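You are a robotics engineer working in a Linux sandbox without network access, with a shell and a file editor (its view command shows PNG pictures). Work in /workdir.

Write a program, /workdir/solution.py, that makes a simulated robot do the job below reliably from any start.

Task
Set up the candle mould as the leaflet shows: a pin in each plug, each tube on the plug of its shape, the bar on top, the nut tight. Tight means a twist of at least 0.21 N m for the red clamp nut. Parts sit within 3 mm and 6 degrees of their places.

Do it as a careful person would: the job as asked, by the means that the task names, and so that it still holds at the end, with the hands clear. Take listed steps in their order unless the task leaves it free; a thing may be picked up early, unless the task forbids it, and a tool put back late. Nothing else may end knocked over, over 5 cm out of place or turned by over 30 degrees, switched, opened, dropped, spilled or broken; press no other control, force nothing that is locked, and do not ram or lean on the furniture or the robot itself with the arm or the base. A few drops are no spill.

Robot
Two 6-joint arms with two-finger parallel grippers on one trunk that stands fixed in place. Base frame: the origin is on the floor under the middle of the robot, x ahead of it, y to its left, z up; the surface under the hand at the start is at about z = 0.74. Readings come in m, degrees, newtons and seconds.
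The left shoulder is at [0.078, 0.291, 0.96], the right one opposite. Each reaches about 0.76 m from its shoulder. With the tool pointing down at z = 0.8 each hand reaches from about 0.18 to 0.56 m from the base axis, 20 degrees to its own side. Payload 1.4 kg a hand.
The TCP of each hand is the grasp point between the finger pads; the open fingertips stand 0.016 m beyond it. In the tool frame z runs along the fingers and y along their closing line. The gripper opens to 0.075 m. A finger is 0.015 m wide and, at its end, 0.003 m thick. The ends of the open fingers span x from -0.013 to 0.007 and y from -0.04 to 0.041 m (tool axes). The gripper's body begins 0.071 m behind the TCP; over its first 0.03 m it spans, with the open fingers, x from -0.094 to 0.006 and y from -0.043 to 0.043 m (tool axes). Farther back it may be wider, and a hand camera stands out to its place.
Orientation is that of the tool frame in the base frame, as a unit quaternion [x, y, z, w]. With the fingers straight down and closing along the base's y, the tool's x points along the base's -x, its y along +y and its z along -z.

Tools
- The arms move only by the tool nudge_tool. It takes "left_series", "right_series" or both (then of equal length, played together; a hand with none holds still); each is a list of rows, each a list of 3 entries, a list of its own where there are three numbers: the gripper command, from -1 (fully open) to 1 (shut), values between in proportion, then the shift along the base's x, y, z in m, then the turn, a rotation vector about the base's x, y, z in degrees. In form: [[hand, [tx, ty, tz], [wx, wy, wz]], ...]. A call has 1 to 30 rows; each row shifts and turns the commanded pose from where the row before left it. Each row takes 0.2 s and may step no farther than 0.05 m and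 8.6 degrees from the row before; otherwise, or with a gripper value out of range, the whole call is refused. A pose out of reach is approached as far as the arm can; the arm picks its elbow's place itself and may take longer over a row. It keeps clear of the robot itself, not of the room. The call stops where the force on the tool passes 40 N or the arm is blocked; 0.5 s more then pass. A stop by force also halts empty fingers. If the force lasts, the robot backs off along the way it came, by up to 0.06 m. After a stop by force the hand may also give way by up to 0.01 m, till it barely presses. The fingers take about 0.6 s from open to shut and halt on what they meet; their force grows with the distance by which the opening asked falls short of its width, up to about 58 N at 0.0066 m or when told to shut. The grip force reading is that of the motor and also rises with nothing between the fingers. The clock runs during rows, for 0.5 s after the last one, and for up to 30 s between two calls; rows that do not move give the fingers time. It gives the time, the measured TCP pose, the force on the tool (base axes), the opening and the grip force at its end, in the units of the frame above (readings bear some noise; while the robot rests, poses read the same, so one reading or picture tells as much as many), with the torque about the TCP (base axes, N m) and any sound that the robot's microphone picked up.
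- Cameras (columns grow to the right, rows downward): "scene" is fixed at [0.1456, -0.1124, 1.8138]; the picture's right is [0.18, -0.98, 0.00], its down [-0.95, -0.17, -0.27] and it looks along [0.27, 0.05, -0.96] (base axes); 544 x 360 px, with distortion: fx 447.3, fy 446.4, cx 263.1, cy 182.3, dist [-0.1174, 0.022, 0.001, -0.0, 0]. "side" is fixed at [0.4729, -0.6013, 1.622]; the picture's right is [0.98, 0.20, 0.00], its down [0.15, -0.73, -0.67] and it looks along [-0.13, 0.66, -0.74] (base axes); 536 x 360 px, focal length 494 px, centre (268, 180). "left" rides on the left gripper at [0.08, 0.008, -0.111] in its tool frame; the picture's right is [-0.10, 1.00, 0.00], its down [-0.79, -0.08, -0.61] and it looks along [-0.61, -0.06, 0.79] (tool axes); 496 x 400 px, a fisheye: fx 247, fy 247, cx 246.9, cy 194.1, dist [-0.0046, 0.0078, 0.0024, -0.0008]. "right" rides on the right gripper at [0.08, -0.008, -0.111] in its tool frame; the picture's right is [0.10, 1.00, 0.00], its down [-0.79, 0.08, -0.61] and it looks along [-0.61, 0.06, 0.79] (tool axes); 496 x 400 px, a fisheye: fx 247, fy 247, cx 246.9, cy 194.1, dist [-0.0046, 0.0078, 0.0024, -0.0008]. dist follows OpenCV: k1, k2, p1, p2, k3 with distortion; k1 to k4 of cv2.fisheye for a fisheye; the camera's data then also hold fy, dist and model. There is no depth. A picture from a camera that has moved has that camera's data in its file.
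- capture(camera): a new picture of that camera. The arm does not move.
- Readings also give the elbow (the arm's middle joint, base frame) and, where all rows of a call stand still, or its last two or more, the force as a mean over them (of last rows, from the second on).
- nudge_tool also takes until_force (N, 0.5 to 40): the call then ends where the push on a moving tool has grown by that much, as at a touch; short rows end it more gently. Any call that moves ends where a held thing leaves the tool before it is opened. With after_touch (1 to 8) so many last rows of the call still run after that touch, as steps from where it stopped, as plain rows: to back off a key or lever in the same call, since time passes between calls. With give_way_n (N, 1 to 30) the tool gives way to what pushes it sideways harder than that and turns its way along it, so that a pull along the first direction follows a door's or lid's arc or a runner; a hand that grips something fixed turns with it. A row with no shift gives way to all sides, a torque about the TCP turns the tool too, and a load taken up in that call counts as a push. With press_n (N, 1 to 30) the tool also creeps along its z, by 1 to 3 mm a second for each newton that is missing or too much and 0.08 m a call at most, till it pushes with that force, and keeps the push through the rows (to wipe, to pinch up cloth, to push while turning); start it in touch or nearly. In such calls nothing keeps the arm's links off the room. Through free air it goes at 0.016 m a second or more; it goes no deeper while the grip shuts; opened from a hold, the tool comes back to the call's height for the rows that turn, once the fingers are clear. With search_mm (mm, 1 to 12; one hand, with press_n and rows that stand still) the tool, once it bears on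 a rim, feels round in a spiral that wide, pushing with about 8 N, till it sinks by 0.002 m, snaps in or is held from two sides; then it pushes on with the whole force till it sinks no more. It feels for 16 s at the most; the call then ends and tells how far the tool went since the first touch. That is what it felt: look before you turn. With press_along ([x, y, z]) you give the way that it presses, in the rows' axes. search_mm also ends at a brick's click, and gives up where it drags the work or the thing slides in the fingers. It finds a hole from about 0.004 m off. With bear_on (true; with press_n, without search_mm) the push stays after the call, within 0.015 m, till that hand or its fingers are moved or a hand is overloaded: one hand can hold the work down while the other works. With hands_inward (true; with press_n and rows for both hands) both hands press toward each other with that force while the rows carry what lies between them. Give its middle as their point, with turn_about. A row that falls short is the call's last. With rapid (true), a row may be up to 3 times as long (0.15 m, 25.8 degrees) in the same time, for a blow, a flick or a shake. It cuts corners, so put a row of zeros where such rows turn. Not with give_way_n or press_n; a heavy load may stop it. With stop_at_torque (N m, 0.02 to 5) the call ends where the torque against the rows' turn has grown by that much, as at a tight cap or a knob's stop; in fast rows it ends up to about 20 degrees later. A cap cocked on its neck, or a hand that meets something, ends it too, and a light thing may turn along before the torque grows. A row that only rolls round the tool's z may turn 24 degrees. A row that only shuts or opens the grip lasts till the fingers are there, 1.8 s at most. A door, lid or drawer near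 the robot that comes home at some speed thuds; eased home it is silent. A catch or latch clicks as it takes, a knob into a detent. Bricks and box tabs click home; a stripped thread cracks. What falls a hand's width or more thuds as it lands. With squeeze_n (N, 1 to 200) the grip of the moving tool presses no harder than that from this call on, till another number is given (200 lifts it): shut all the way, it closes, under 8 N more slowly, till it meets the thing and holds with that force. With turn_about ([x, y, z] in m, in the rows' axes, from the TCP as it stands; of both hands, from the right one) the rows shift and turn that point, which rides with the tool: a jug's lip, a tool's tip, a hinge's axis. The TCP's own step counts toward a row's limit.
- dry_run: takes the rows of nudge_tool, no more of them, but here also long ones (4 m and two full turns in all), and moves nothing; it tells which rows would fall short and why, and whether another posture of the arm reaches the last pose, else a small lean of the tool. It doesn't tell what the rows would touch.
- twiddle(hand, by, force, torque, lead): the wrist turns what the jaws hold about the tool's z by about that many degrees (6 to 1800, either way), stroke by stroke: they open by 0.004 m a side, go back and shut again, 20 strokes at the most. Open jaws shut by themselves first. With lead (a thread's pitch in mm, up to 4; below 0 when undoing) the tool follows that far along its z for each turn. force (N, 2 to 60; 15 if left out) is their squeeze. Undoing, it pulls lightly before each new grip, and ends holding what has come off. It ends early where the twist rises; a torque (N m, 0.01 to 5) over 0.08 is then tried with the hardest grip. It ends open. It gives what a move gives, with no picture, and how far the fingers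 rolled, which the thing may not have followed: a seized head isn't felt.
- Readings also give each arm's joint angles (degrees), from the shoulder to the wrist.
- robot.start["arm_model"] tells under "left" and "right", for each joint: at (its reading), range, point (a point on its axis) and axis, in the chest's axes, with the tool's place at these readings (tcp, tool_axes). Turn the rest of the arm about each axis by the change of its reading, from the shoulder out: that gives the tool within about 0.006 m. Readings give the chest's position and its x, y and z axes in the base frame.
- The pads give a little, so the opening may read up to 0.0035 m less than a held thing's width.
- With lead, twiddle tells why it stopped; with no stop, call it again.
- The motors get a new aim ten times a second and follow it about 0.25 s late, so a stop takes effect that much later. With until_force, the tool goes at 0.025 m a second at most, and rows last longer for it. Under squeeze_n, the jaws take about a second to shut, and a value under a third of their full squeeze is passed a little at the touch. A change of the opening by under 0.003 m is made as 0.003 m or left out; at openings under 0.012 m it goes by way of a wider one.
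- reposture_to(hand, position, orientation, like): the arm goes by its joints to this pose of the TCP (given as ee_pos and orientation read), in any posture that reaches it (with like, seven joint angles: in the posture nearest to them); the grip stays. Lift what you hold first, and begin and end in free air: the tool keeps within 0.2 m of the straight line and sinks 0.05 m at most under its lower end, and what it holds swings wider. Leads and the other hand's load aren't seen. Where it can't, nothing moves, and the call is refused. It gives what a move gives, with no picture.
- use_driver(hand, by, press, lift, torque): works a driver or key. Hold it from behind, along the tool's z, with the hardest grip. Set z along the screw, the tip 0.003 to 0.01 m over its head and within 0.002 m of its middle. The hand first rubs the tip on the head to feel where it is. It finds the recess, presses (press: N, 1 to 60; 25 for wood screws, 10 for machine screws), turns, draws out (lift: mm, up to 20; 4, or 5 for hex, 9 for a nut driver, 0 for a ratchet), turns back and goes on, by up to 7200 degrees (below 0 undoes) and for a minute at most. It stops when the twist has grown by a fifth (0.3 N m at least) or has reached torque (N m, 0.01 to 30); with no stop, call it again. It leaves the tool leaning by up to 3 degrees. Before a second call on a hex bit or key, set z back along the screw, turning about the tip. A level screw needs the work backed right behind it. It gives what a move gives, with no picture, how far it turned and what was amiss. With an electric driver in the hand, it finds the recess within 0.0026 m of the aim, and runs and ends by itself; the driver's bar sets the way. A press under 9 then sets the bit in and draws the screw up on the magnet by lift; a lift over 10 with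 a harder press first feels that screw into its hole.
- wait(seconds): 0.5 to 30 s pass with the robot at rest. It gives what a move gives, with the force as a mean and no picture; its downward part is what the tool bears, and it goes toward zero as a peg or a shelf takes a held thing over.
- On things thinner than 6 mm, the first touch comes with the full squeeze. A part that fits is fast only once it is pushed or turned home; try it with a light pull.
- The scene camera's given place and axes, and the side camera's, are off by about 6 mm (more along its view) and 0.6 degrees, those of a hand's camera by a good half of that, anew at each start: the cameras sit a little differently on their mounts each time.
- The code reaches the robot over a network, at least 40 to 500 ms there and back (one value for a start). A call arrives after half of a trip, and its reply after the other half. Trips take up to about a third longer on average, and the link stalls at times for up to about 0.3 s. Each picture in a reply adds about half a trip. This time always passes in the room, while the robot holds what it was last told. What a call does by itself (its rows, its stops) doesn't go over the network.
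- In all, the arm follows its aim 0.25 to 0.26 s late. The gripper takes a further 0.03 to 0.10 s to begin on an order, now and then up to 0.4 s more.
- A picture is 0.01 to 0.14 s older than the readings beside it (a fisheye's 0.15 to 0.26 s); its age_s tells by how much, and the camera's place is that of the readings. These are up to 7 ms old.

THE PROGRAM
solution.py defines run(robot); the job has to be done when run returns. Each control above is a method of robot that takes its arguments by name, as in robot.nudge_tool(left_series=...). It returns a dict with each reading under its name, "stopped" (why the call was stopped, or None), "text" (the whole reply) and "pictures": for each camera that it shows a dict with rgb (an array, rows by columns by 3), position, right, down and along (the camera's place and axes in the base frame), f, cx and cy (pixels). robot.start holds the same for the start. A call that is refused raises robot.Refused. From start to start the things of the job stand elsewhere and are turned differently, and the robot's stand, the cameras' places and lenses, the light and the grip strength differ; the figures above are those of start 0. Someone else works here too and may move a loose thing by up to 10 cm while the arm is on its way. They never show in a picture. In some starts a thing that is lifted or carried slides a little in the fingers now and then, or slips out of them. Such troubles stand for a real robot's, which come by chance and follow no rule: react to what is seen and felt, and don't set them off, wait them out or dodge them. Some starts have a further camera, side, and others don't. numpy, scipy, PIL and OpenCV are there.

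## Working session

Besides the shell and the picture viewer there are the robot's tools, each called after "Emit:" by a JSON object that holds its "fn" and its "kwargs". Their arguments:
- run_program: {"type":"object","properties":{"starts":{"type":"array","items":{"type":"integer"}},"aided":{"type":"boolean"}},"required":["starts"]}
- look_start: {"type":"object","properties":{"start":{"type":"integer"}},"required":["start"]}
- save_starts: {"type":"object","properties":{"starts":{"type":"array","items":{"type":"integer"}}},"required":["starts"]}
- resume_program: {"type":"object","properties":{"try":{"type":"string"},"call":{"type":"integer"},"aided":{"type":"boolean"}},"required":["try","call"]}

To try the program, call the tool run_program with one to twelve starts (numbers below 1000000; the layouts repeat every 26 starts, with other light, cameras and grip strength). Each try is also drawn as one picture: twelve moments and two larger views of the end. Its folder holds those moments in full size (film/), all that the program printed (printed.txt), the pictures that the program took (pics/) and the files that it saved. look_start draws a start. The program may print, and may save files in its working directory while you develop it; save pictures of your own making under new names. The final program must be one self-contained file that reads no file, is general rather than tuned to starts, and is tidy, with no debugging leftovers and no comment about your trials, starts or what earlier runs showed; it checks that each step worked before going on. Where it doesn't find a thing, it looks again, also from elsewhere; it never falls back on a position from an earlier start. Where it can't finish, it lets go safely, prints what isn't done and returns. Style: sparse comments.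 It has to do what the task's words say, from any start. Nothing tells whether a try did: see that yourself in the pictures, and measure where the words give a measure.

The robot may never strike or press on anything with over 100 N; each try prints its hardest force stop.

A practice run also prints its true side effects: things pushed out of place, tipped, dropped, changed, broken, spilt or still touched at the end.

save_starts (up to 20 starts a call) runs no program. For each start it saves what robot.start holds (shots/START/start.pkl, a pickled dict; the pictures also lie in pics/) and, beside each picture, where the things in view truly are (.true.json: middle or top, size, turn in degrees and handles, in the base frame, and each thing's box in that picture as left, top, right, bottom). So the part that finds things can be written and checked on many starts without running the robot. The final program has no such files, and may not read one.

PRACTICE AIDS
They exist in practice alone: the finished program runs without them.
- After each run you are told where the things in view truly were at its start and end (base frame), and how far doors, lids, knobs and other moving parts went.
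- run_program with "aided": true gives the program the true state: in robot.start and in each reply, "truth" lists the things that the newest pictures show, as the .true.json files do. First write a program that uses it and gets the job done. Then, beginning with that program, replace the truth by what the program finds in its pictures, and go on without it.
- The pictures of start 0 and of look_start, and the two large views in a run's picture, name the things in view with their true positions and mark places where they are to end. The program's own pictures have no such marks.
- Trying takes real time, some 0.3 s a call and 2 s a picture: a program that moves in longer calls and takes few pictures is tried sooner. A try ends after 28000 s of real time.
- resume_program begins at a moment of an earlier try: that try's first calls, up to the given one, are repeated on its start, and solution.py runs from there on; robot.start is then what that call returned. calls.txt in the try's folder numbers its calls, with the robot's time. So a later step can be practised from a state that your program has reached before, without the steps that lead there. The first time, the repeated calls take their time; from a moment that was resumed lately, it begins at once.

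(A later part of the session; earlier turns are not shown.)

View /tmp/a.png

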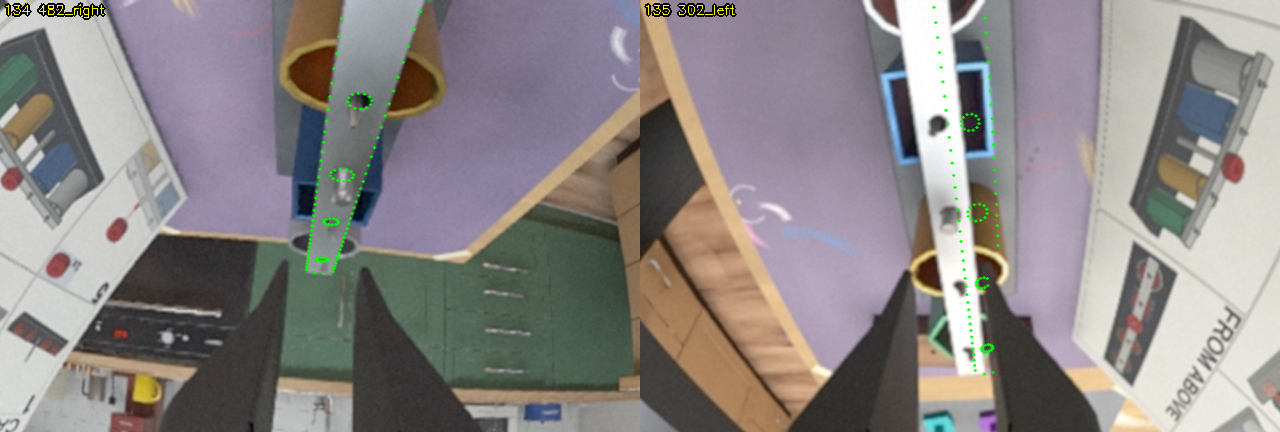

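```bash
cd /workdir; wc -l dev/p*.py; cat dev/build.sh
```

```text
  194 dev/p1.py
  601 dev/p2.py
  329 dev/p3.py
  137 dev/p4.py
  674 dev/p5.py
   13 dev/pecks.py
   14 dev/pin5.py
   19 dev/pin6.py
    9 dev/pins.py
    9 dev/pins2.py
   17 dev/pins3.py
   13 dev/pins4.py
   16 dev/plot.py
 2045 total
#!/bin/bash
# build.sh final | dev [state.pkl] [extra.py]
cd /workdir/dev
if [ "$1" = final ]; then cat p[0-9].py > ../solution.py
else { cat p[0-9].py; echo; echo "RESUME='$2'"; [ -n "$3" ] && cat $3; cat trace.py; } > ../solution.py; fi
python3 -c "import ast;ast.parse(open('/workdir/solution.py').read())" && wc -l ../solution.py
```

```bash
cd /workdir; cat dev/p5.py
```

```text
# ---------------------------------------------------------------- the map of the kit

class Bench:
    """Where the parts are, and the pictures that tell it."""

    def __init__(self, robot):
        self.robot, self.hands = robot, [Hand(robot, side) for side in ('left', 'right')]
        self.base, self.leaflet, self.block, self.bar, self.nut = Base(), Leaflet(), Block(), Bar(), Nut()
        self.pins, self.tubes = [Pin() for _ in range(4)], make_tubes()
        self.parts = [self.base, self.leaflet, self.block, self.bar, self.nut] + self.pins + self.tubes
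        self.scene_gains, self.scene_fix, self.backdrop, self.ends = 1.0, np.eye(4), None, ()
        for tube, x in zip(self.tubes, Base.SEATS):
            tube.place = pose((x, 0, Base.PLATE))
        self.bar.place = pose(UP * (Base.PLATE + self.tubes[0].height))
        self.nut.place = shifted(self.bar.place, UP * self.bar.height)

    def things(self, *excepted):
        excepted += tuple(hand.load for hand in self.hands)
        return [part for part in self.parts if part.T is not None and part not in excepted]

    def loose(self):
        return [part for part in self.things(self.base, self.leaflet) if part.seat is None and not part.in_block]

    def scene(self):
        view = View(self.robot.capture(camera='scene')['pictures']['scene'], self.scene_gains)
        view.T = self.scene_fix @ view.T
        if self.backdrop is not None:
            view.changed = ramp(norm(cv2.GaussianBlur(view.image - self.backdrop, (0, 0), 1), axis=-1), 8, 20)
        return view.without(shell for hand in self.hands for shell in hand.shell())

    def loads(self):
        return [shell for hand in self.hands if hand.load for shell in hand.load.at(hand.T @ hand.hold).shell()]

    def unhidden(self, view, part, T):
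        """The view without what stands in front of the part."""
        reach = norm(T[:2, 3] - view.eye[:2])
        shells = [shell for thing in self.things(part, self.leaflet, self.base, self.block) for shell in thing.shell()
                  if norm(thing.T[:2, 3] - view.eye[:2]) < reach or (part is self.base and thing.seat is not None)]
        return view.without(shells + self.loads())

    def open_table(self, P):
        x, y, _ = np.moveaxis(apply(inv(self.base.T), P), -1, 0)
        on_leaflet = apply(inv(levelled(self.leaflet.T)), P)
        return (((np.abs(x) > 0.14) | (np.abs(y) > 0.045))
                & ((np.abs(on_leaflet[..., 0]) > 0.22) | (on_leaflet[..., 1] > 0)))

    def guesses(self, view, part, middle, radius):
        """Scores and rough poses of a part on the table; after a fall also toppled, propped up or on the mould."""
        if part not in self.pins:
            yield from detect(view, part, middle, radius, self.open_table, 3)
        if not part.fallen:
            return
        rest = view.without(shell for thing in self.things(part, self.base, self.leaflet) for shell in thing.shell())
        for score, T in detect(rest, Footprint(part) if part.topples else part, middle, radius,
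                               lambda P: sample(view.changed, view.project(P)), 3):
            yield from ((score, lying) for lying in part.sprawls(T[:3, 3], yaw_of(T)))
        for T in self.ends:
            if norm(T[:2, 3] - middle) < radius:
                yield from ((0.5, shifted(T, UP * rise)) for rise in (0, part.entry))
                for way in rad(np.arange(0, 360, 60)):
                    tip = rot(2, way) @ rot(1, 0.6 * part.prop) @ rot(2, -way)
                    yield 0.5, part.resting(T[:3, 3], tip @ T[:3, :3], T[2, 3])

    def locate(self, view, part, middle, radius, quality=0.0):
        """Notes the part's pose, if the view shows it within radius of middle."""
        found, sure = [], part.sure - 0.07 * (part.fallen and not view.fisheye)
        for score, T in self.guesses(view, part, middle, radius):
            if score > 0.3:
                fit = search(self.unhidden(view, part, T), part, T, part.blur(T), 600, 2)
                if fit.quality > quality and (score + fit.quality) / 2 > sure:
                    found.append((score + fit.quality + part.fallen * fit.merit / 30, fit.T))
        if found:
            self.note(part, max(found, key=lambda option: option[0])[1])
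        return bool(found)

    def track(self, view, part, least=0.55):
        """Updates a loose part's pose. True if it was seen, False if it is missing, None if it is hidden."""
        T = part.T if part.fallen else levelled(part.T)
        own = self.unhidden(view, part, T)
        share = len(visible_edges(own, part, T)) / len(part.edges(apply(inv(T), view.eye)))
        if share < least:
            return None
        fit = scan(own, part, T, part.blur(T), part.aliases(T))
        if fit.quality < 0.5 + 0.1 * part.fallen and self.locate(view, part, T[:2, 3], 0.13, fit.quality + 0.1):
            return True
        if fit.quality > max(0.4 - 0.08 * part.misses, 0.2):
            self.note(part, fit.T)
            return True
        return False if share > 0.55 else None

    def note(self, part, T):
        """Takes the pose T, or the one that looks the same and is nearest to the pose known so far."""
        if part.T is not None:
            turn, alike = yaw_of(inv(T) @ part.T), part.turns / (2 * np.pi)
            T = T @ flat(0, 0, np.round(turn * alike) / alike if alike else turn, 0)
        part.T, part.lost = T, False
        for other in self.parts:
            if part is self.base and other.seat is not None:
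                other.T = T @ other.seat
            elif part is self.block and other.in_block:
                other.T, other.lost = T @ pose((Block.HOLES[self.pins.index(other)], 0, Block.HOLE_FLOOR)), False

    def find_base(self, view, middle, radius, cov):
        score, T = detect(view, self.base, middle, radius, count=1)[0]
        fit = max((search(view, self.base, T @ flat(0, 0, yaw, 0), cov) for yaw in (0, np.pi)),
                  key=lambda fit: fit.support)
        return fit.T if (score + fit.quality) / 2 > self.base.sure else None

    def find_fixtures(self, view):
        """Notes where the view shows the base and the leaflet behind it. Tells whether both are known."""
        cov = spread(8, 3) if view.fisheye else spread((3, 3, 6), (0.3, 0.3, 1.5))
        T = self.find_base(view, (0.5, 0.0), 0.3, cov)
        if T is None:
            return False
        if self.base.T is None or not view.fisheye:
            self.base.T = levelled(T)
        if not view.fisheye:
            self.scene_gains = self.scene_gains * self.base.at(T).gains(view)
            self.scene_fix = self.base.T @ inv(T) @ self.scene_fix
        behind = T @ pose((0, -0.135, 0.005), rot(0, Leaflet.LEAN))
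        fit = search(view, self.leaflet, behind, spread((20, 15, 1), (1, 0.2, 5), T[:3, :3]), 6000)
        if fit.quality > 0.45:
            self.leaflet.T = self.base.T @ inv(T) @ fit.T
        return self.leaflet.T is not None

    def see_base(self, view):
        self.base.covered = [tube.seat is not None for tube in self.tubes]
        low, T = self.unhidden(view, self.base, self.base.T), levelled(self.base.T)
        cov = spread((2, 2, 0.8), (0.25, 0.25, 0.7))
        fit = Fit(low, self.base, T, cov)
        if fit.quality < 0.5 and fit.support > 25:
            fit = search(low, self.base, T, spread((6, 6, 0.8), (0.25, 0.25, 2.5)))
        seen = fit.quality > 0.35
        if seen:
            T, cov = fit.T, fit.cov + spread(0.2, 0.05)
        if any(self.base.covered):
            fit = Fit(view.without(self.loads() + list(self.nut.shell())), Crown(self.parts), T, cov)
            T, seen = fit.T if fit.quality > 0.35 else T, seen or fit.quality > 0.35
        found = None if seen else self.find_base(low, T[:2, 3], 0.13, spread((3, 3, 0.8), (0.25, 0.25, 1.5)))
        self.note(self.base, T if found is None else found)
        if norm(offset(self.base.T, T) * (1, 1, 1, 0, 0, 0.1)) > 0.008:
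            raise Trouble('the base was moved')

    def see_seated(self, view, part, rises=()):
        """Refines the pose of a part on the mould; tells whether it was seen there."""
        fit = scan(view, part, part.T, part.doubt, shifted(part.T, np.outer(rises, UP)))
        if fit.quality > 0.35:
            part.T, part.seat, part.doubt = fit.T, inv(self.base.T) @ fit.T, fit.cov + part.play() / 50
        return fit.quality > 0.35

    def see_load(self, view, grasp):
        """Finds the load in the fingers: near to where it was gripped, or wherever it has slid."""
        hand, part, T = grasp.hand, grasp.hand.load, grasp.hand.T
        prior = T @ grasp.hold
        arm = apply(T, grasp.pinch) - prior[:3, 3]
        fit = scan(view, part, prior, hinged(spread((1.2, 0.5, 1.2), (0.6, 1.5, 0.6), T[:3, :3]), arm),
                   shifted(prior, np.outer(part.slides, -UP)))
        if fit.quality < 0.5 and not isinstance(part, Pin):
            slid = spread((8, 0.5, 8), (0.6, 10 + 10 * part.fallen, 0.6), T[:3, :3])
            wide = search(view, part, prior, hinged(slid, arm), 5000)
            fit = wide if wide.merit > fit.merit + 5 else fit
        hand.hold = inv(T) @ fit.T if fit.quality > 0.3 else grasp.hold
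        if fit.quality > 0.45 and norm(offset(hand.hold, grasp.hold) * (1, 1, 1, 0.06, 0.06, 0.06)) > 0.005:
            grasp.hold = hand.hold

    def free_spots(self, view, part, obstacles, lying):
        """Poses for a part on bare places of the mat, those with most room for the hand first."""
        yaws = rad(np.arange(0, 180, 15 if lying or part is self.bar else 180))
        grid = np.meshgrid(np.arange(-0.26, 0.27, 0.02), np.arange(0.07, 0.3, 0.02), yaws)
        mat, cover = levelled(self.leaflet.T), part.balls()
        spots = mat @ flat(*(a.ravel() for a in grid), 0)
        middles, half = spots[:, :3, 3] + 0.02 * UP, Footprint(part).half if lying else part.half
        rim = apply(spots, rectangle(*(half + 0.008), 0.015).points @ np.eye(2, 3))
        if lying:
            spots = spots @ shifted(part.sprawls(np.zeros(3), 0)[0], -TABLE * UP)
        uv = view.project(rim)
        tint = unit(sample(view.image, uv))
        bare = (norm(tint - np.median(tint, (0, 1)), axis=-1) < 0.08) | ~view.shows(uv)
        x, y, _ = np.moveaxis(apply(inv(mat), rim), -1, 0)
        room = np.min([(thing.distance(apply(spots, cover[:, :3])) - cover[:, 3]).min(1)
                       for thing in self.things(part)], 0)
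        free = (bare.mean(1) > 0.75) & (np.abs(x).max(1) < 0.29) & (y.max(1) < 0.31) & (room > 0.015)
        hand_room = np.min([thing.distance(middles) for thing in obstacles + self.things(part)], 0)
        reach = np.min([norm((middles - hand.chain.root)[:, :2], axis=1) for hand in self.hands], 0)
        merit = np.minimum(hand_room, 0.1) + np.minimum(room, 0.03) - 0.5 * np.abs(reach - 0.38)
        chosen = []
        for T in spots[free][np.argsort(-merit[free])]:
            if all(norm(offset(T, other) * (1, 1, 1, 0, 0, 0.1)) > 0.045 for other in chosen) and len(chosen) < 8:
                chosen.append(T)
        return chosen


# ---------------------------------------------------------------- moving parts about

class Cell(Bench):
    """The two hands at the bench. One works at a time, while the other is parked."""
    AWKWARD = 8

    def __init__(self, robot):
        super().__init__(robot)
        self.active, self.grasp = None, None

    def park(self, hand):
        out = np.sign(hand.chain.root[1])
        self.travel(hand, hand.joints(pose((0.23, 0.5 * out, 1.07), tool_axes(rad(50) * out, rad(25)))))
        self.active = None

    def engage(self, hand):
        """Makes this hand (or none) the one at work."""
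        if self.active not in (None, hand):
            self.park(self.active)
        self.active = hand

    def travel(self, hand, q, room=0.025):
        if not hand.follow(route(hand, q, self.things(), room)):
            raise Trouble('the %s arm was stopped on its way' % hand.side)

    def overviews(self):
        """Pictures of the whole table: from the scene camera, then from each hand held high."""
        yield self.scene()
        for hand in self.hands:
            out = np.sign(hand.chain.root[1])
            self.engage(hand)
            self.travel(hand, hand.joints(pose((0.33, 0.15 * out, 1.02), tool_axes(-rad(20) * out, rad(20)))))
            yield hand.look()

    def survey(self):
        if not any(self.find_fixtures(view) for view in self.overviews()):
            raise Trouble('the %s was not found' % (self.base if self.base.T is None else self.leaflet).name)
        self.engage(None)
        view = self.scene()
        self.backdrop = view.image
        for part in self.tubes + [self.block, self.bar, self.nut]:
            self.locate(view, part, self.base.T[:2, 3], 0.42)

    def calibrate(self, hand):
        self.engage(hand)
        hand.set_gap(Fingers.OPEN)
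        base, views, sightings = self.base, [], []
        for q in viewpoints(hand, base, self.things()):
            self.travel(hand, q, 0.04)
            views.append((hand.look(), hand.links))
        hand.find_fingers([view for view, _ in views])
        for view, q in views:
            view.T = hand.tool(q) @ hand.mount
            T = detect(view, base, base.T[:2, 3], 0.05, count=1)[0][1]
            T = T @ flat(0, 0, np.pi * (np.cos(yaw_of(T) - yaw_of(base.T)) < 0), 0)
            fit = search(view, base, T, spread(3, 1.5) if len(sightings) > 1 else spread(6, 3))
            fit = Fit(view, base, fit.T, spread(10, 5))
            if fit.quality > 0.45:
                sightings.append((q, view.T, fit))
                misfit = hand.calibrate(sightings, base.T)
        if len(sightings) < 4 or np.median(misfit) > 4:
            raise Trouble('the %s arm could not be calibrated' % hand.side)
        hand.gains, hand.calibrated = base.gains(view), True

    def find(self, part):
        """Looks for a lost part: with the hand at work, from above, then from all round with each hand."""
        middle = self.base.T[:2, 3]
        last = middle if part.T is None else part.T[:2, 3]
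        if self.active is not None and not part.fallen and self.locate(self.active.look(), part, last, 0.13):
            return
        self.engage(None)
        view = self.scene()
        if self.locate(view, part, last, 0.16) or self.locate(view, part, middle, 0.42):
            return
        for hand in self.hands:
            for q in viewpoints(hand, self.base, self.things(part)):
                self.engage(hand)
                self.travel(hand, q, 0.04)
                view = hand.look()
                if self.locate(view, part, last, 0.16) or self.locate(view, part, middle, 0.36):
                    return
        raise Trouble('the %s was not found' % part.name)

    def choose(self, part, goal, obstacles, rough=False):
        twins = [part, part.flipped()] if part.fallen and part.topples else [part]
        grasps = [best_grasp(hand, twin, goal, obstacles, rough) for hand in self.hands for twin in twins]
< truncated lines 281-350 >
...         raise Trouble('the %s slid to the fingertips' % part.name)
        return grasp

    @staticmethod
    def grips(hand, part):
        return hand.gap > max(2 * part.half.min() - 0.006, 0.0008)

    def check(self, grasp, load=True, base=True):
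        hand = grasp.hand
        if not self.grips(hand, hand.load):
            raise Trouble('the %s slipped out of the fingers' % hand.load.name)
        view = hand.look() if load or base else None
        if load:
            self.see_load(view, grasp)
        if base:
            self.see_base(view)

    def over(self, grasp, height, aside=(0, 0), yaw=0.0):
        """The tool's pose that holds its load at a height above the goal."""
        return self.base.T @ shifted(grasp.goal, (*aside, height)) @ flat(0, 0, yaw, 0) @ inv(grasp.hand.hold)

    def remaining(self, grasp):
        """The load's shift and turn from its goal, in the mould's axes."""
        return offset(inv(self.base.T) @ grasp.hand.T @ grasp.hand.hold, grasp.goal)

    def stray(self, grasp):
        return norm(self.remaining(grasp)[:2])

    def aim(self, grasp, height, tolerance, aside=(0, 0)):
        grasp.hand.settle(self.over(grasp, height, aside), tolerance, grasp.hand.hold[:3, 3], 0.008)

    def push(self, grasp, height, aside=(0, 0)):
        """Lowers the load toward a height; the soft arm presses lightly on whatever is in the way."""
        grasp.hand.line(self.over(grasp, height, aside), 0.003, free=False)
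        return self.remaining(grasp)[2]

    def release(self, part, grasp):
        hand = grasp.hand
        part.T, part.fallen, self.grasp = hand.T @ hand.hold, bool(lean_of(grasp.goal) > rad(10)), None
        hand.carry(None)
        hand.follow([hand.links], free=False)
        hand.set_gap(parting_gap(grasp.width))
        hand.line(shifted(hand.T, UP * max(0.05, part.top + 0.04 - hand.T[2, 3])), 0.008)

    def put_down(self, grasp):
        hand, part = grasp.hand, grasp.hand.load
        self.travel(hand, hand.joints(self.over(grasp, 0.045)))
        self.check(grasp, base=False)
        self.aim(grasp, 0.022, 0.002)
        self.push(grasp, -0.006)
        self.release(part, grasp)
        part.lost = self.track(hand.look(), part) is False

    def put_back(self, grasp):
        grasp.goal, grasp.aside = inv(self.base.T) @ grasp.origin, True
        self.put_down(grasp)

    def move_aside(self, part, obstacles, cost):
        """Moves a part to a spot from which it can be set in place at less than this cost."""
        self.engage(None)
        view = self.scene().without(part.shell())
        for lying in [False] * isinstance(part, (Tube, Bar, Nut)) + [True] * (part.fallen and part.topples):
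            plans = []
            for spot in self.free_spots(view, part, obstacles, lying):
                moved = part.at(spot)
                moved.fallen = lying
                onward = self.choose(moved, self.base.T @ part.place, obstacles).cost if len(plans) < 4 else np.inf
                if onward < min(cost - 2, self.AWKWARD * (1 + lying)):
                    plans.append((onward + self.choose(part, spot, self.things(part), True).cost, spot))
            total, spot = min(plans, key=lambda plan: plan[0], default=(np.inf, None))
            if total < 2 * cost:
                part.moves += 1
                return self.put_down(self.pick(part, spot, True))


# ---------------------------------------------------------------- the job

class Job(Cell):
    STROKE, TIGHT, TRIES = rad(15) * Nut.sweep, 0.35, 7
    ROCK = np.clip(1.4 * np.sin(np.linspace(0, 2 * np.pi, 27)[1:]), -1, 1)

    def prepare(self):
        for hand in self.hands:
            self.park(hand)
        self.survey()
        for hand in self.hands:
            if not hand.calibrated:
                self.calibrate(hand)
        for part in self.tubes + [self.block, self.bar, self.nut]:
            if part.lost:
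                self.find(part)
        pins = sorted(self.pins, key=lambda pin: pin.T[0, 3])
        for pin, x in zip(pins, sorted(Base.SEATS, key=lambda x: -x * self.base.T[0, 0])):
            pin.place = pose((x, 0, Base.PLUG_TOP - Base.HOLE_DEPTH))
        self.order = pins + [self.tubes[k] for k in (1, 2, 0, 3)] + [self.bar, self.nut]

    def in_the_way(self, part):
        """What will stand round a part when its turn comes."""
        before = self.order[:self.order.index(part)]
        return [other.at(self.base.T @ other.place) for other in before] + self.things(part, *before)

    def review(self):
        """Follows things that were moved, and moves parts aside that would be hard to get at in their turn."""
        view = self.scene()
        for part in self.loose():
            if not part.lost:
                self.track(view, part)
        for part in self.loose():
            if part.lost:
                self.find(part)
        for part in self.loose():
            if part.place is not None:
                obstacles = self.in_the_way(part)
                cost = self.choose(part, self.base.T @ part.place, obstacles).cost
                if cost > self.AWKWARD * (1 + part.moves) and part.moves < 4:
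                    self.move_aside(part, obstacles, cost)

    def fetch(self, part):
        """Brings a part to above its place."""
        if self.grasp is not None and self.grasp.aside:
            self.put_down(self.grasp)
        if self.grasp is None:
            self.review()
            self.pick(part, self.base.T @ part.place)
        grasp = self.grasp
        self.travel(grasp.hand, grasp.hand.joints(self.over(grasp, part.rise, (0, part.peek))))
        self.check(grasp)
        return grasp

    def turn(self, grasp, height, angles, press=0.0, sway=0.0):
        """Turns the load through these angles about its axis, with a force down and one that circles sideways."""
        hand, phases = grasp.hand, np.linspace(0, 6 * np.pi, len(angles))
        sway = sway * ramp(np.sin(phases / 6), 0, 0.4)
        forces = np.c_[sway * np.cos(phases), sway * np.sin(phases), 0 * phases - press]
        path = [hand.pushing(self.over(grasp, height, yaw=yaw), hand.hold[:3, 3], force)
                for yaw, force in zip(angles, forces)]
        hand.follow(path + path[-1:], free=False)
        return self.remaining(grasp)[2]

    def offers(self, grasp, count):
        """Lowers the load again and again at points round its goal, and yields how high it stays each time.

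        If none of the tries is taken up, the load goes back to the table for a fresh grip.
        """
        part, upstream = grasp.hand.load, np.zeros(2)
        for k in range(count):
            aside = upstream + part.leeway * np.sqrt(k / 8) * np.array([np.cos(2.4 * k), np.sin(2.4 * k)])
            self.aim(grasp, part.entry + 0.01, 0.003)
            if part.peek:
                self.aim(grasp, part.entry + 0.009, 0.003, (0, part.peek))
            self.check(grasp, load=part not in self.pins)
            self.aim(grasp, part.entry + 0.004, 0.001, aside)
            height = self.push(grasp, part.entry - 0.009, aside)
            if part in self.pins and height > part.entry + 0.004:
                # Seen along its length, a pin hardly shows a slide, but it touches down early.
                grasp.hold = grasp.hold @ pose(UP * (part.entry - height))
                raise Trouble('the pin slid in the fingers')
            # Pressed on a rim, the load skids one way; from the other side it will skid over its place.
            upstream = np.clip(0.45 * (aside - self.remaining(grasp)[:2]), -0.003, 0.003)
            yield height
        if grasp.origin[2, 3] < TABLE + 0.005:
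            self.aim(grasp, part.rise, 0.005)
            self.put_back(grasp)
        raise Trouble('the %s does not go home' % part.name)

    def sink(self, grasp, height):
        """Presses the load on down, and stirs it where it hangs, as the bar does on a leaning pin."""
        part = grasp.hand.load
        for k in range(part.stirs + 1):
            if k:
                height = self.turn(grasp, height, rad(4) * self.ROCK * (-1) ** k, 3, 2.5)
            if height < 0.7 * part.entry:
                for _ in range(2):
                    height = self.push(grasp, max(height - 0.012, -0.005)) if height > 0.0015 else height
                if height < 0.005:
                    return self.stray(grasp) < 0.008 and abs(self.remaining(grasp)[5]) < part.skew
            elif k and height > part.entry - 0.001:
                break
        return False

    def leave(self, part, grasp, height=0.0):
        """Lets go of a part on the mould, and makes sure that it sits at this height above its place."""
        self.release(part, grasp)
        part.place, part.seat, part.doubt = grasp.goal, shifted(grasp.goal, UP * height), part.play()
        for _ in range(2):
            view = grasp.hand.look()
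            self.see_base(view)
            if self.see_seated(view, part, np.arange(0.006, 0.022, 0.003)):
                break
            grasp.hand.line(shifted(grasp.hand.T, (-0.02, 0, 0.02)))
        else:
            part.seat, part.lost = None, True
            raise Trouble('the %s is not on the mould' % part.name)
        miss = offset(part.seat, part.place)
        if miss[2] > height + 0.004 or abs(miss[5]) > 3 * part.skew:
            raise Trouble('the %s does not sit right' % part.name)

    def set_part(self, part):
        grasp = self.fetch(part)
        for height in self.offers(grasp, 8):
            if self.sink(grasp, height):
                break
        if part in self.pins:
            part.sunk = Base.HOLE_DEPTH
        self.leave(part, grasp)
        part.seat = part.place

    def start_nut(self, nut):
        grasp, stroke = self.fetch(nut), np.linspace(0, -self.STROKE, 14)
        for height in self.offers(grasp, 12):
            if height > 0.0105 and self.stray(grasp) < 0.0025:
                height = self.turn(grasp, height, -rad(20) * np.abs(self.ROCK), 3.5)
            if height < 0.0105 and self.stray(grasp) < 0.005:
                pulled = self.turn(grasp, self.turn(grasp, height, stroke, 3), stroke[-1:], -3)
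                if pulled < Nut.THREAD_START + 0.0035:
                    self.turn(grasp, pulled, stroke[-1:])
                    return self.leave(nut, grasp, Nut.THREAD_START)
                grasp.hand.line(shifted(grasp.hand.T, 0.012 * UP))

    def spin(self, grasp, height, idle):
        """One quick stroke on the gripped nut. Tells whether it ran freely."""
        hand, gap = grasp.hand, grasp.hand.gap
        self.turn(grasp, height, np.linspace(0, -self.STROKE, 14))
        idle.append(hand.twist)
        return abs(hand.gap - gap) < 0.001 and self.stray(grasp) < 0.005 and hand.twist < 0.2

    def wring(self, grasp, height, idle):
        """One stroke in steps, with the twist read at rest after each. Returns the last twist."""
        hand, angle, twist = grasp.hand, 0.0, 0.0
        while angle > -self.STROKE and twist < self.TIGHT:
            step = min((self.TIGHT + 0.08 - twist) / Nut.FIRMNESS, rad(18), self.STROKE + angle + 1e-6)
            self.turn(grasp, height, angle - step * np.array([1 / 3, 2 / 3, 1]))
            if not self.grips(hand, self.nut) or self.stray(grasp) > 0.006:
                raise Trouble('the fingers slid off the nut')
            angle, twist = angle - step, hand.twist - np.median(idle)
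        return twist

    def tighten(self, nut):
        grasp = self.approach(nut, self.base.T @ nut.place)
        hand, idle = grasp.hand, [0.07]
        hand.hold, height = grasp.hold, np.clip(nut.seat[2, 3] - nut.place[2, 3], 0, Nut.THREAD_START)
        free, nut.twist = True, 0.0
        for _ in range(36):
            free &= height > Nut.PITCH
            self.aim(grasp, height, 0.0016)
            hand.set_gap(0, squeeze_n=nut.squeeze if free else 200)
            if not self.grips(hand, nut):
                raise Trouble('the fingers missed the nut')
            if free:
                free = self.spin(grasp, height, idle)
            else:
                nut.twist = self.wring(grasp, height, idle)
            if nut.twist >= self.TIGHT:
                return self.leave(nut, grasp)
            if not self.grips(hand, nut):
                raise Trouble('the fingers slid off the nut')
            height = max(height - Nut.PITCH * self.STROKE / (2 * np.pi), 0)
            nut.seat = shifted(nut.place, UP * height)
            hand.set_gap(parting_gap(grasp.width))
            self.turn(grasp, height, np.linspace(-self.STROKE, 0, 14))
        raise Trouble('the nut does not get tight')

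    def recover(self):
        """Notes a part that has left the fingers, and lifts the hand clear."""
        hand = self.active
        if hand is None:
            return
        part = hand.load
        if part is not None:
            hand.set_gap(0)
            if not self.grips(hand, part):
                self.ends = self.grasp.origin, self.base.T @ self.grasp.goal
                part.T, part.lost, part.fallen, self.grasp = levelled(hand.T @ hand.hold), True, True, None
                hand.carry(None)
        elif hand.grip > 0.9:
            hand.set_gap(hand.gap + 0.014)
        hand.line(shifted(hand.T, UP * max(0.03, TABLE + 0.2 - hand.T[2, 3])), 0.008, free=False)

    def steps(self):
        yield 'finding the parts', self.prepare
        for part in self.order[:-1]:
            yield 'setting the ' + part.name, self.set_part, part
        yield 'starting the nut', self.start_nut, self.nut
        yield 'tightening the nut', self.tighten, self.nut
        yield 'parking the hands', self.engage, None

    def attempt(self, step, *parts):
        for k in range(self.TRIES):
            try:
                if k:
                    self.recover()
                return step(*parts)
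            except Trouble as trouble:
                if k == self.TRIES - 1:
                    raise
                print('Trying again, as %s.' % trouble)

    def let_go(self):
        """Puts back what is held, or else sets it down right below."""
        grasp = self.grasp
        with suppress(Trouble):
            self.put_back(grasp)
        if self.grasp is not None:
            hand = grasp.hand
            drop = hand.load.at(hand.T @ hand.hold).bottom - TABLE
            hand.line(shifted(hand.T, -UP * (drop + 0.005)), 0.004, free=False, until_force=6)
            self.release(hand.load, grasp)

    def give_up(self):
        with suppress(Trouble):
            self.recover()
            if self.grasp is not None:
                self.let_go()
            self.engage(None)


def run(robot):
    job = Job(robot)
    for name, *step in job.steps():
        try:
            job.attempt(*step)
        except Trouble as trouble:
            print('Not done: %s and what comes after it, as %s.' % (name, trouble))
            return job.give_up()
    print('The mould is set up, and the nut took a twist of %.2f N m.' % job.nut.twist)
```

```bash
cd /workdir; sed -n 272,360p dev/p5.py; cat dev/p4.py
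```

```text
                self.travel(hand, q, 0.04)
                view = hand.look()
                if self.locate(view, part, last, 0.16) or self.locate(view, part, middle, 0.36):
                    return
        raise Trouble('the %s was not found' % part.name)

    def choose(self, part, goal, obstacles, rough=False):
        twins = [part, part.flipped()] if part.fallen and part.topples else [part]
        grasps = [best_grasp(hand, twin, goal, obstacles, rough) for hand in self.hands for twin in twins]
        return min(grasps, key=lambda grasp: grasp.cost + 0.6 * (grasp.hand is not self.active))

    def sight(self, hand, part, around=0.22):
        """Looks at a part that is about to be gripped, and at its neighbours. Tells whether all stayed."""
        view, target, stayed = hand.look(), self.block if part.in_block else part, True
        if part.seat is not None:
            self.see_base(view)
            self.see_seated(view, part)
            return True
        for thing in self.loose():
            if thing is target or norm(thing.middle - part.middle) < around:
                before, seen = thing.T, self.track(view, thing, 0.15 if thing is target else 0.55)
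                change = offset(thing.T, before)
                stayed &= norm(change[:3]) < 0.012 and norm(change[3:]) < rad(10)
                if thing is target and seen is False:
                    thing.lost, thing.misses = True, thing.misses + 1
                    raise Trouble('the %s is not where it was' % thing.name)
        if part.in_block:
            part.sunk = self.block.height - Block.HOLE_FLOOR
            part.T = search(view, part, part.T, hinged(spread((1, 1, 0.7), (1.6, 1.6, 0.1)), 0.009 * UP), 800, 2).T
        return stayed

    def approach(self, part, goal, rough=False):
        """Brings an open hand to just above a part, and follows the part if it is moved meanwhile."""
        for _ in range(4):
            grasp = self.choose(part, goal, self.things(part), rough)
            if grasp.cost == np.inf:
                raise Trouble('there is no grasp for the %s' % part.name)
            hand, part.T, grasp.goal = grasp.hand, grasp.origin, inv(self.base.T) @ grasp.goal
            clear = part.top - apply(part.T @ grasp.G, UP * Fingers.TIP)[2] + 0.012
            self.engage(hand)
            hand.set_gap(open_gap(grasp.width))
            self.travel(hand, hand.joints(shifted(part.T @ grasp.G, UP * max(clear + 0.015, 0.05))))
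            if self.sight(hand, part):
                hand.settle(shifted(part.T @ grasp.G, UP * clear), 0.004)
                if self.sight(hand, part):
                    hand.settle(shifted(part.T @ grasp.G, UP * clear), 0.002, grasp.pinch)
                    return grasp
        raise Trouble('the %s does not stay put' % part.name)

    def seize(self, part, grasp):
        """Comes down round a part, makes sure that it is still there, and grips it."""
        hand = grasp.hand
        for _ in range(3):
            hand.settle(part.T @ grasp.G, 0.0012, grasp.pinch, 0.008)
            stayed = self.sight(hand, part, 0)
            miss = apply(inv(hand.T) @ part.T @ grasp.G, grasp.pinch) - grasp.pinch
            if not stayed or norm(miss) < 0.0045:
                break
        if not stayed or norm(miss) > 0.006:
            raise Trouble('the %s is not between the fingers' % part.name)
        hand.set_gap(0, squeeze_n=part.squeeze)
        if not self.grips(hand, part) or hand.gap > grasp.width + 0.004:
            raise Trouble('the fingers missed the %s' % part.name)
        hand.hold = grasp.hold = pose(miss * (1, 0, 1)) @ grasp.hold

    def pick(self, part, goal, rough=False):
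        grasp = self.approach(part, goal, rough)
        hand = grasp.hand
        self.seize(part, grasp)
        self.grasp, grasp.origin, grasp.aside = grasp, part.T, rough
        part.in_block, part.seat, part.sunk = False, None, 0.0
        hand.carry(part)
        hand.line(shifted(hand.T, 0.03 * (part.T[:3, 2] if lean_of(part.T) < rad(25) else UP)), 0.006, free=False)
        if self.grips(hand, part):
            hand.line(shifted(hand.T, 0.02 * UP))
        self.check(grasp, load=part not in self.pins, base=False)
        if part in self.tubes and apply(inv(hand.hold), UP * Fingers.TIP)[2] > part.height - 0.005:
            self.put_back(grasp)
            raise Trouble('the %s slid to the fingertips' % part.name)
        return grasp

    @staticmethod
    def grips(hand, part):
        return hand.gap > max(2 * part.half.min() - 0.006, 0.0008)

    def check(self, grasp, load=True, base=True):
        hand = grasp.hand
        if not self.grips(hand, hand.load):
            raise Trouble('the %s slipped out of the fingers' % hand.load.name)


# ---------------------------------------------------------------- planning

TILTS = rad(np.r_[-20:56:5, 57.5:66:2.5])
TILTS_AFTER_FALL = rad(np.r_[-60:66:5, 75:116:10])


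def clearance(hand, q, gap, obstacles, floor=True):
    """The least distance between the arm at joint positions q and the things round it."""
    P, radii = hand.balls(q, gap)
    # Only the fingers and their load may come down to the table.
    headroom = P[..., 2] - TABLE - np.where(radii < 0.0125, -0.012, 0.007)
    trunk = np.maximum(np.maximum(P[..., 0] - 0.12, P[..., 2] - 0.98), np.abs(P[..., 1]) - 0.38)
    free = np.minimum(headroom, trunk) - radii if floor else np.ones(P.shape[:-1])
    for thing in obstacles:
        near = norm(P - thing.middle, axis=-1) - radii < norm(thing.half) + thing.height / 2 + 0.12
        near &= P[..., 2] - radii < thing.middle[2] + max(thing.height, 0.11) + 0.04
        free[near] = np.minimum(free[near], thing.distance(P[near]) - np.broadcast_to(radii, near.shape)[near])
    return free.min(-1)


def pose_costs(hand, poses, lifts, gap, obstacles):
    """How awkward tool poses are, together with the way up from them; infinite where impossible."""
    q = hand.joints(np.stack([shifted(poses, UP * lift) for lift in lifts], 1))
    margin, cost = hand.chain.margin(q).min(1), np.full(len(poses), np.inf)
    tips = apply(poses, [(x, y, Fingers.TIP) for x in (-0.003, Fingers.FACE) for y in (-gap / 2, gap / 2)])
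    for k in np.array_split(np.flatnonzero((margin > 2.5) & (tips[..., 2].min(1) > TABLE - 0.0015)), 4):
        if len(k):
            room = clearance(hand, q[k], gap, obstacles).min(1)
            cost[k] = np.where(room > 0.001, 0.008 / np.maximum(room, 0.001), np.inf)
    return cost + 5 / np.maximum(margin, 1) + 0.25 * (q[:, 0, 4:] ** 2).sum(1)


class Grasp:
    """A hand, its pose G on a part, and the part's poses at origin and goal; the cost covers both ends."""

    def __init__(self, cost, hand, G, width, pinch, origin, goal):
        self.cost, self.hand, self.G, self.width, self.pinch = cost, hand, G, width, pinch
        self.origin, self.goal, self.hold, self.aside = origin, goal, inv(G), False


def open_gap(width):
    return np.minimum(width + 0.016, Fingers.OPEN)


def parting_gap(width):
    return np.maximum(width + 0.007, 0.014)


def best_grasp(hand, part, goal, obstacles, rough=False):
    """The best way for one hand to bring a part to its goal.

    In a rough move a tube may be taken from any side, and may end up standing turned in any way.
    """
    askew = rough and isinstance(part, Tube)
    sides, turns = rad(Part.sides if askew else part.sides), 0 if askew and lean_of(goal) < 0.1 else part.turns
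    turns = turns if part.seat is None else 1
    rise, sweep = (0.04, 0) if rough else (part.rise, part.sweep)
    options = [(tilt, *pinch) for tilt in (TILTS_AFTER_FALL if part.fallen else TILTS) for pinch in part.pinches(tilt)]
    tilts, heights, points, extras = map(np.array, zip(*options))
    G = pose(heights[:, None] * UP, tool_axes(sides[:, None], tilts)) @ pose(-points)
    widths = np.array([part.width(side) for side in sides]).round(3)
    take, put = np.zeros((2,) + G.shape[:2])
    for width in np.unique(widths):
        k, shape = widths == width, (-1, len(options))
        poses = G[k].reshape(-1, 4, 4)
        take[k] = pose_costs(hand, part.T @ poses, (0, 0.025, 0.05), open_gap(width), obstacles).reshape(shape)
        put[k] = pose_costs(hand, goal @ poses, (0, 0.025, rise), parting_gap(width), obstacles).reshape(shape)
    take += 60 * askew * (widths - widths.min())[:, None]
    put = np.mean([np.roll(put, k, 0) for k in range(sweep + 1)], 0)
    alike = np.cos((sides[:, None] - sides) * turns) > 0.999
    slant = (tilts - rad(part.best_tilt)) / rad(30) * (lean_of(part.T) < rad(40))
    cost = take[:, None] + put + np.where(alike, 0, np.inf)[..., None] + extras + slant ** 2
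    a, b, m = np.unravel_index(cost.argmin(), cost.shape)
    return Grasp(cost[a, b, m], hand, G[a, m], widths[a], points[m], part.T, goal @ flat(0, 0, sides[b] - sides[a], 0))


def joint_path(hand, corners):
    """Steps of one row each along straight lines in joint space, slower at both ends."""
    fine = np.vstack([np.linspace(a, b, 20) for a, b in zip(corners, corners[1:])])
    T = hand.chain.fk(fine)
    d = offset(T[1:], T[:-1])
    rows = np.r_[0, np.cumsum(np.max([norm(d[:, :3], axis=1) / 0.03, norm(d[:, 3:], axis=1) / rad(6.5),
                                      np.abs(np.diff(fine, axis=0)).max(1) / rad(7)], 0) + 1e-9)]
    t = np.linspace(0, 1, int(1.25 * rows[-1]) + 3)[1:]
    t = t - 0.75 * np.sin(2 * np.pi * t) / (2 * np.pi) * np.where(t < 0.5, 0.5, 1)
    return np.stack([np.interp(t * rows[-1], rows, column) for column in fine.T], 1), fine


def route(hand, goal, obstacles, room=0.025):
    """A path to the goal joints that passes over all loose parts, and higher or nearer if need be."""
    def via(q, up, back):
        T, (P, radii) = hand.tool(q), hand.balls(q, hand.gap)
        up += far * max(0, TABLE + 0.14 - (P[:, 2] - radii).min())
        inward = unit((hand.chain.root - T[:3, 3]) * (1, 1, 0))
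        q = hand.joints(shifted(T, UP * up + back * inward))
        q += max(0, hand.chain.bend + rad(16) - q[2]) * np.array([0, -0.5, 1, -0.5, 0, 0])
        return np.clip(q, hand.chain.limits[:, 0] + rad(3), hand.chain.limits[:, 1] - rad(3))

    ends = np.array([hand.links, goal])
    far = norm(np.diff(hand.tool(ends)[:, :2, 3], axis=0)) > 0.05
    allowed = np.minimum(clearance(hand, ends, hand.gap, obstacles) - 0.002, room)
    detours, best = [(0, 0), (0.04, 0), (0.08, 0), (0.06, 0.06), (0.13, 0.03), (0.12, 0.12)], (-np.inf, None)
    for first, second in sorted(((a, b) for a in detours for b in detours), key=np.sum):
        path, fine = joint_path(hand, [ends[0], via(ends[0], *first), via(goal, *second), goal])
        P = hand.chain.fk(fine)[:, :3, 3]
        wanted = np.minimum(room, (allowed + 0.15 * norm(P[:, None] - P[[0, -1]], axis=-1)).min(1))
        spare = (clearance(hand, fine, hand.gap, obstacles) - wanted).min()
        if spare >= 0:
            return path
        best = max(best, (spare, path), key=lambda option: option[0])
    if best[0] < -0.6 * room:
        raise Trouble('no free way for the %s arm' % hand.side)
    return best[1]


def viewpoints(hand, base, obstacles, count=6):
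    """Joint positions, as unlike each other as can be, from which the hand sees the whole base."""
    random, n = np.random.default_rng(0), 2500
    P = base.T[:3, 3] + random.uniform((-0.16, -0.14, 0.16), (0.0, 0.14, 0.22), (n, 3))
    azimuth = np.arctan2(*(P - hand.chain.root).T[1::-1]) + random.uniform(-0.7, 0.7, n)
    T = pose(P, tool_axes(azimuth, random.uniform(0, 0.8, n)) @ rot(2, random.uniform(-0.8, 0.8, n)))
    q = hand.joints(T)
    sight = unit(apply(inv(T @ hand.mount), apply(base.T, [(x, 0, base.PLATE) for x in (-0.135, 0, 0.135)])))
    q = q[(hand.chain.margin(q) > 5) & (sight[..., 2].min(1) > 0.7) & (sight[:, 1, 1] < -0.08)
          & (sight[..., 1].min(1) > -0.6)]
    q = q[clearance(hand, q, Fingers.OPEN, obstacles) > 0.04] if len(q) else q
    if len(q) < count:
        raise Trouble('the %s hand cannot look at the base' % hand.side)
    chosen = [q[norm(q - q.mean(0), axis=1).argmin()]]
    while len(chosen) < count:
        chosen.append(q[norm(q[:, None] - np.array(chosen), axis=-1).min(1).argmax()])
    tour = [chosen.pop(0)]
    while chosen:
        tour.append(chosen.pop(norm(chosen - tour[-1], axis=1).argmin()))
    return tour
```

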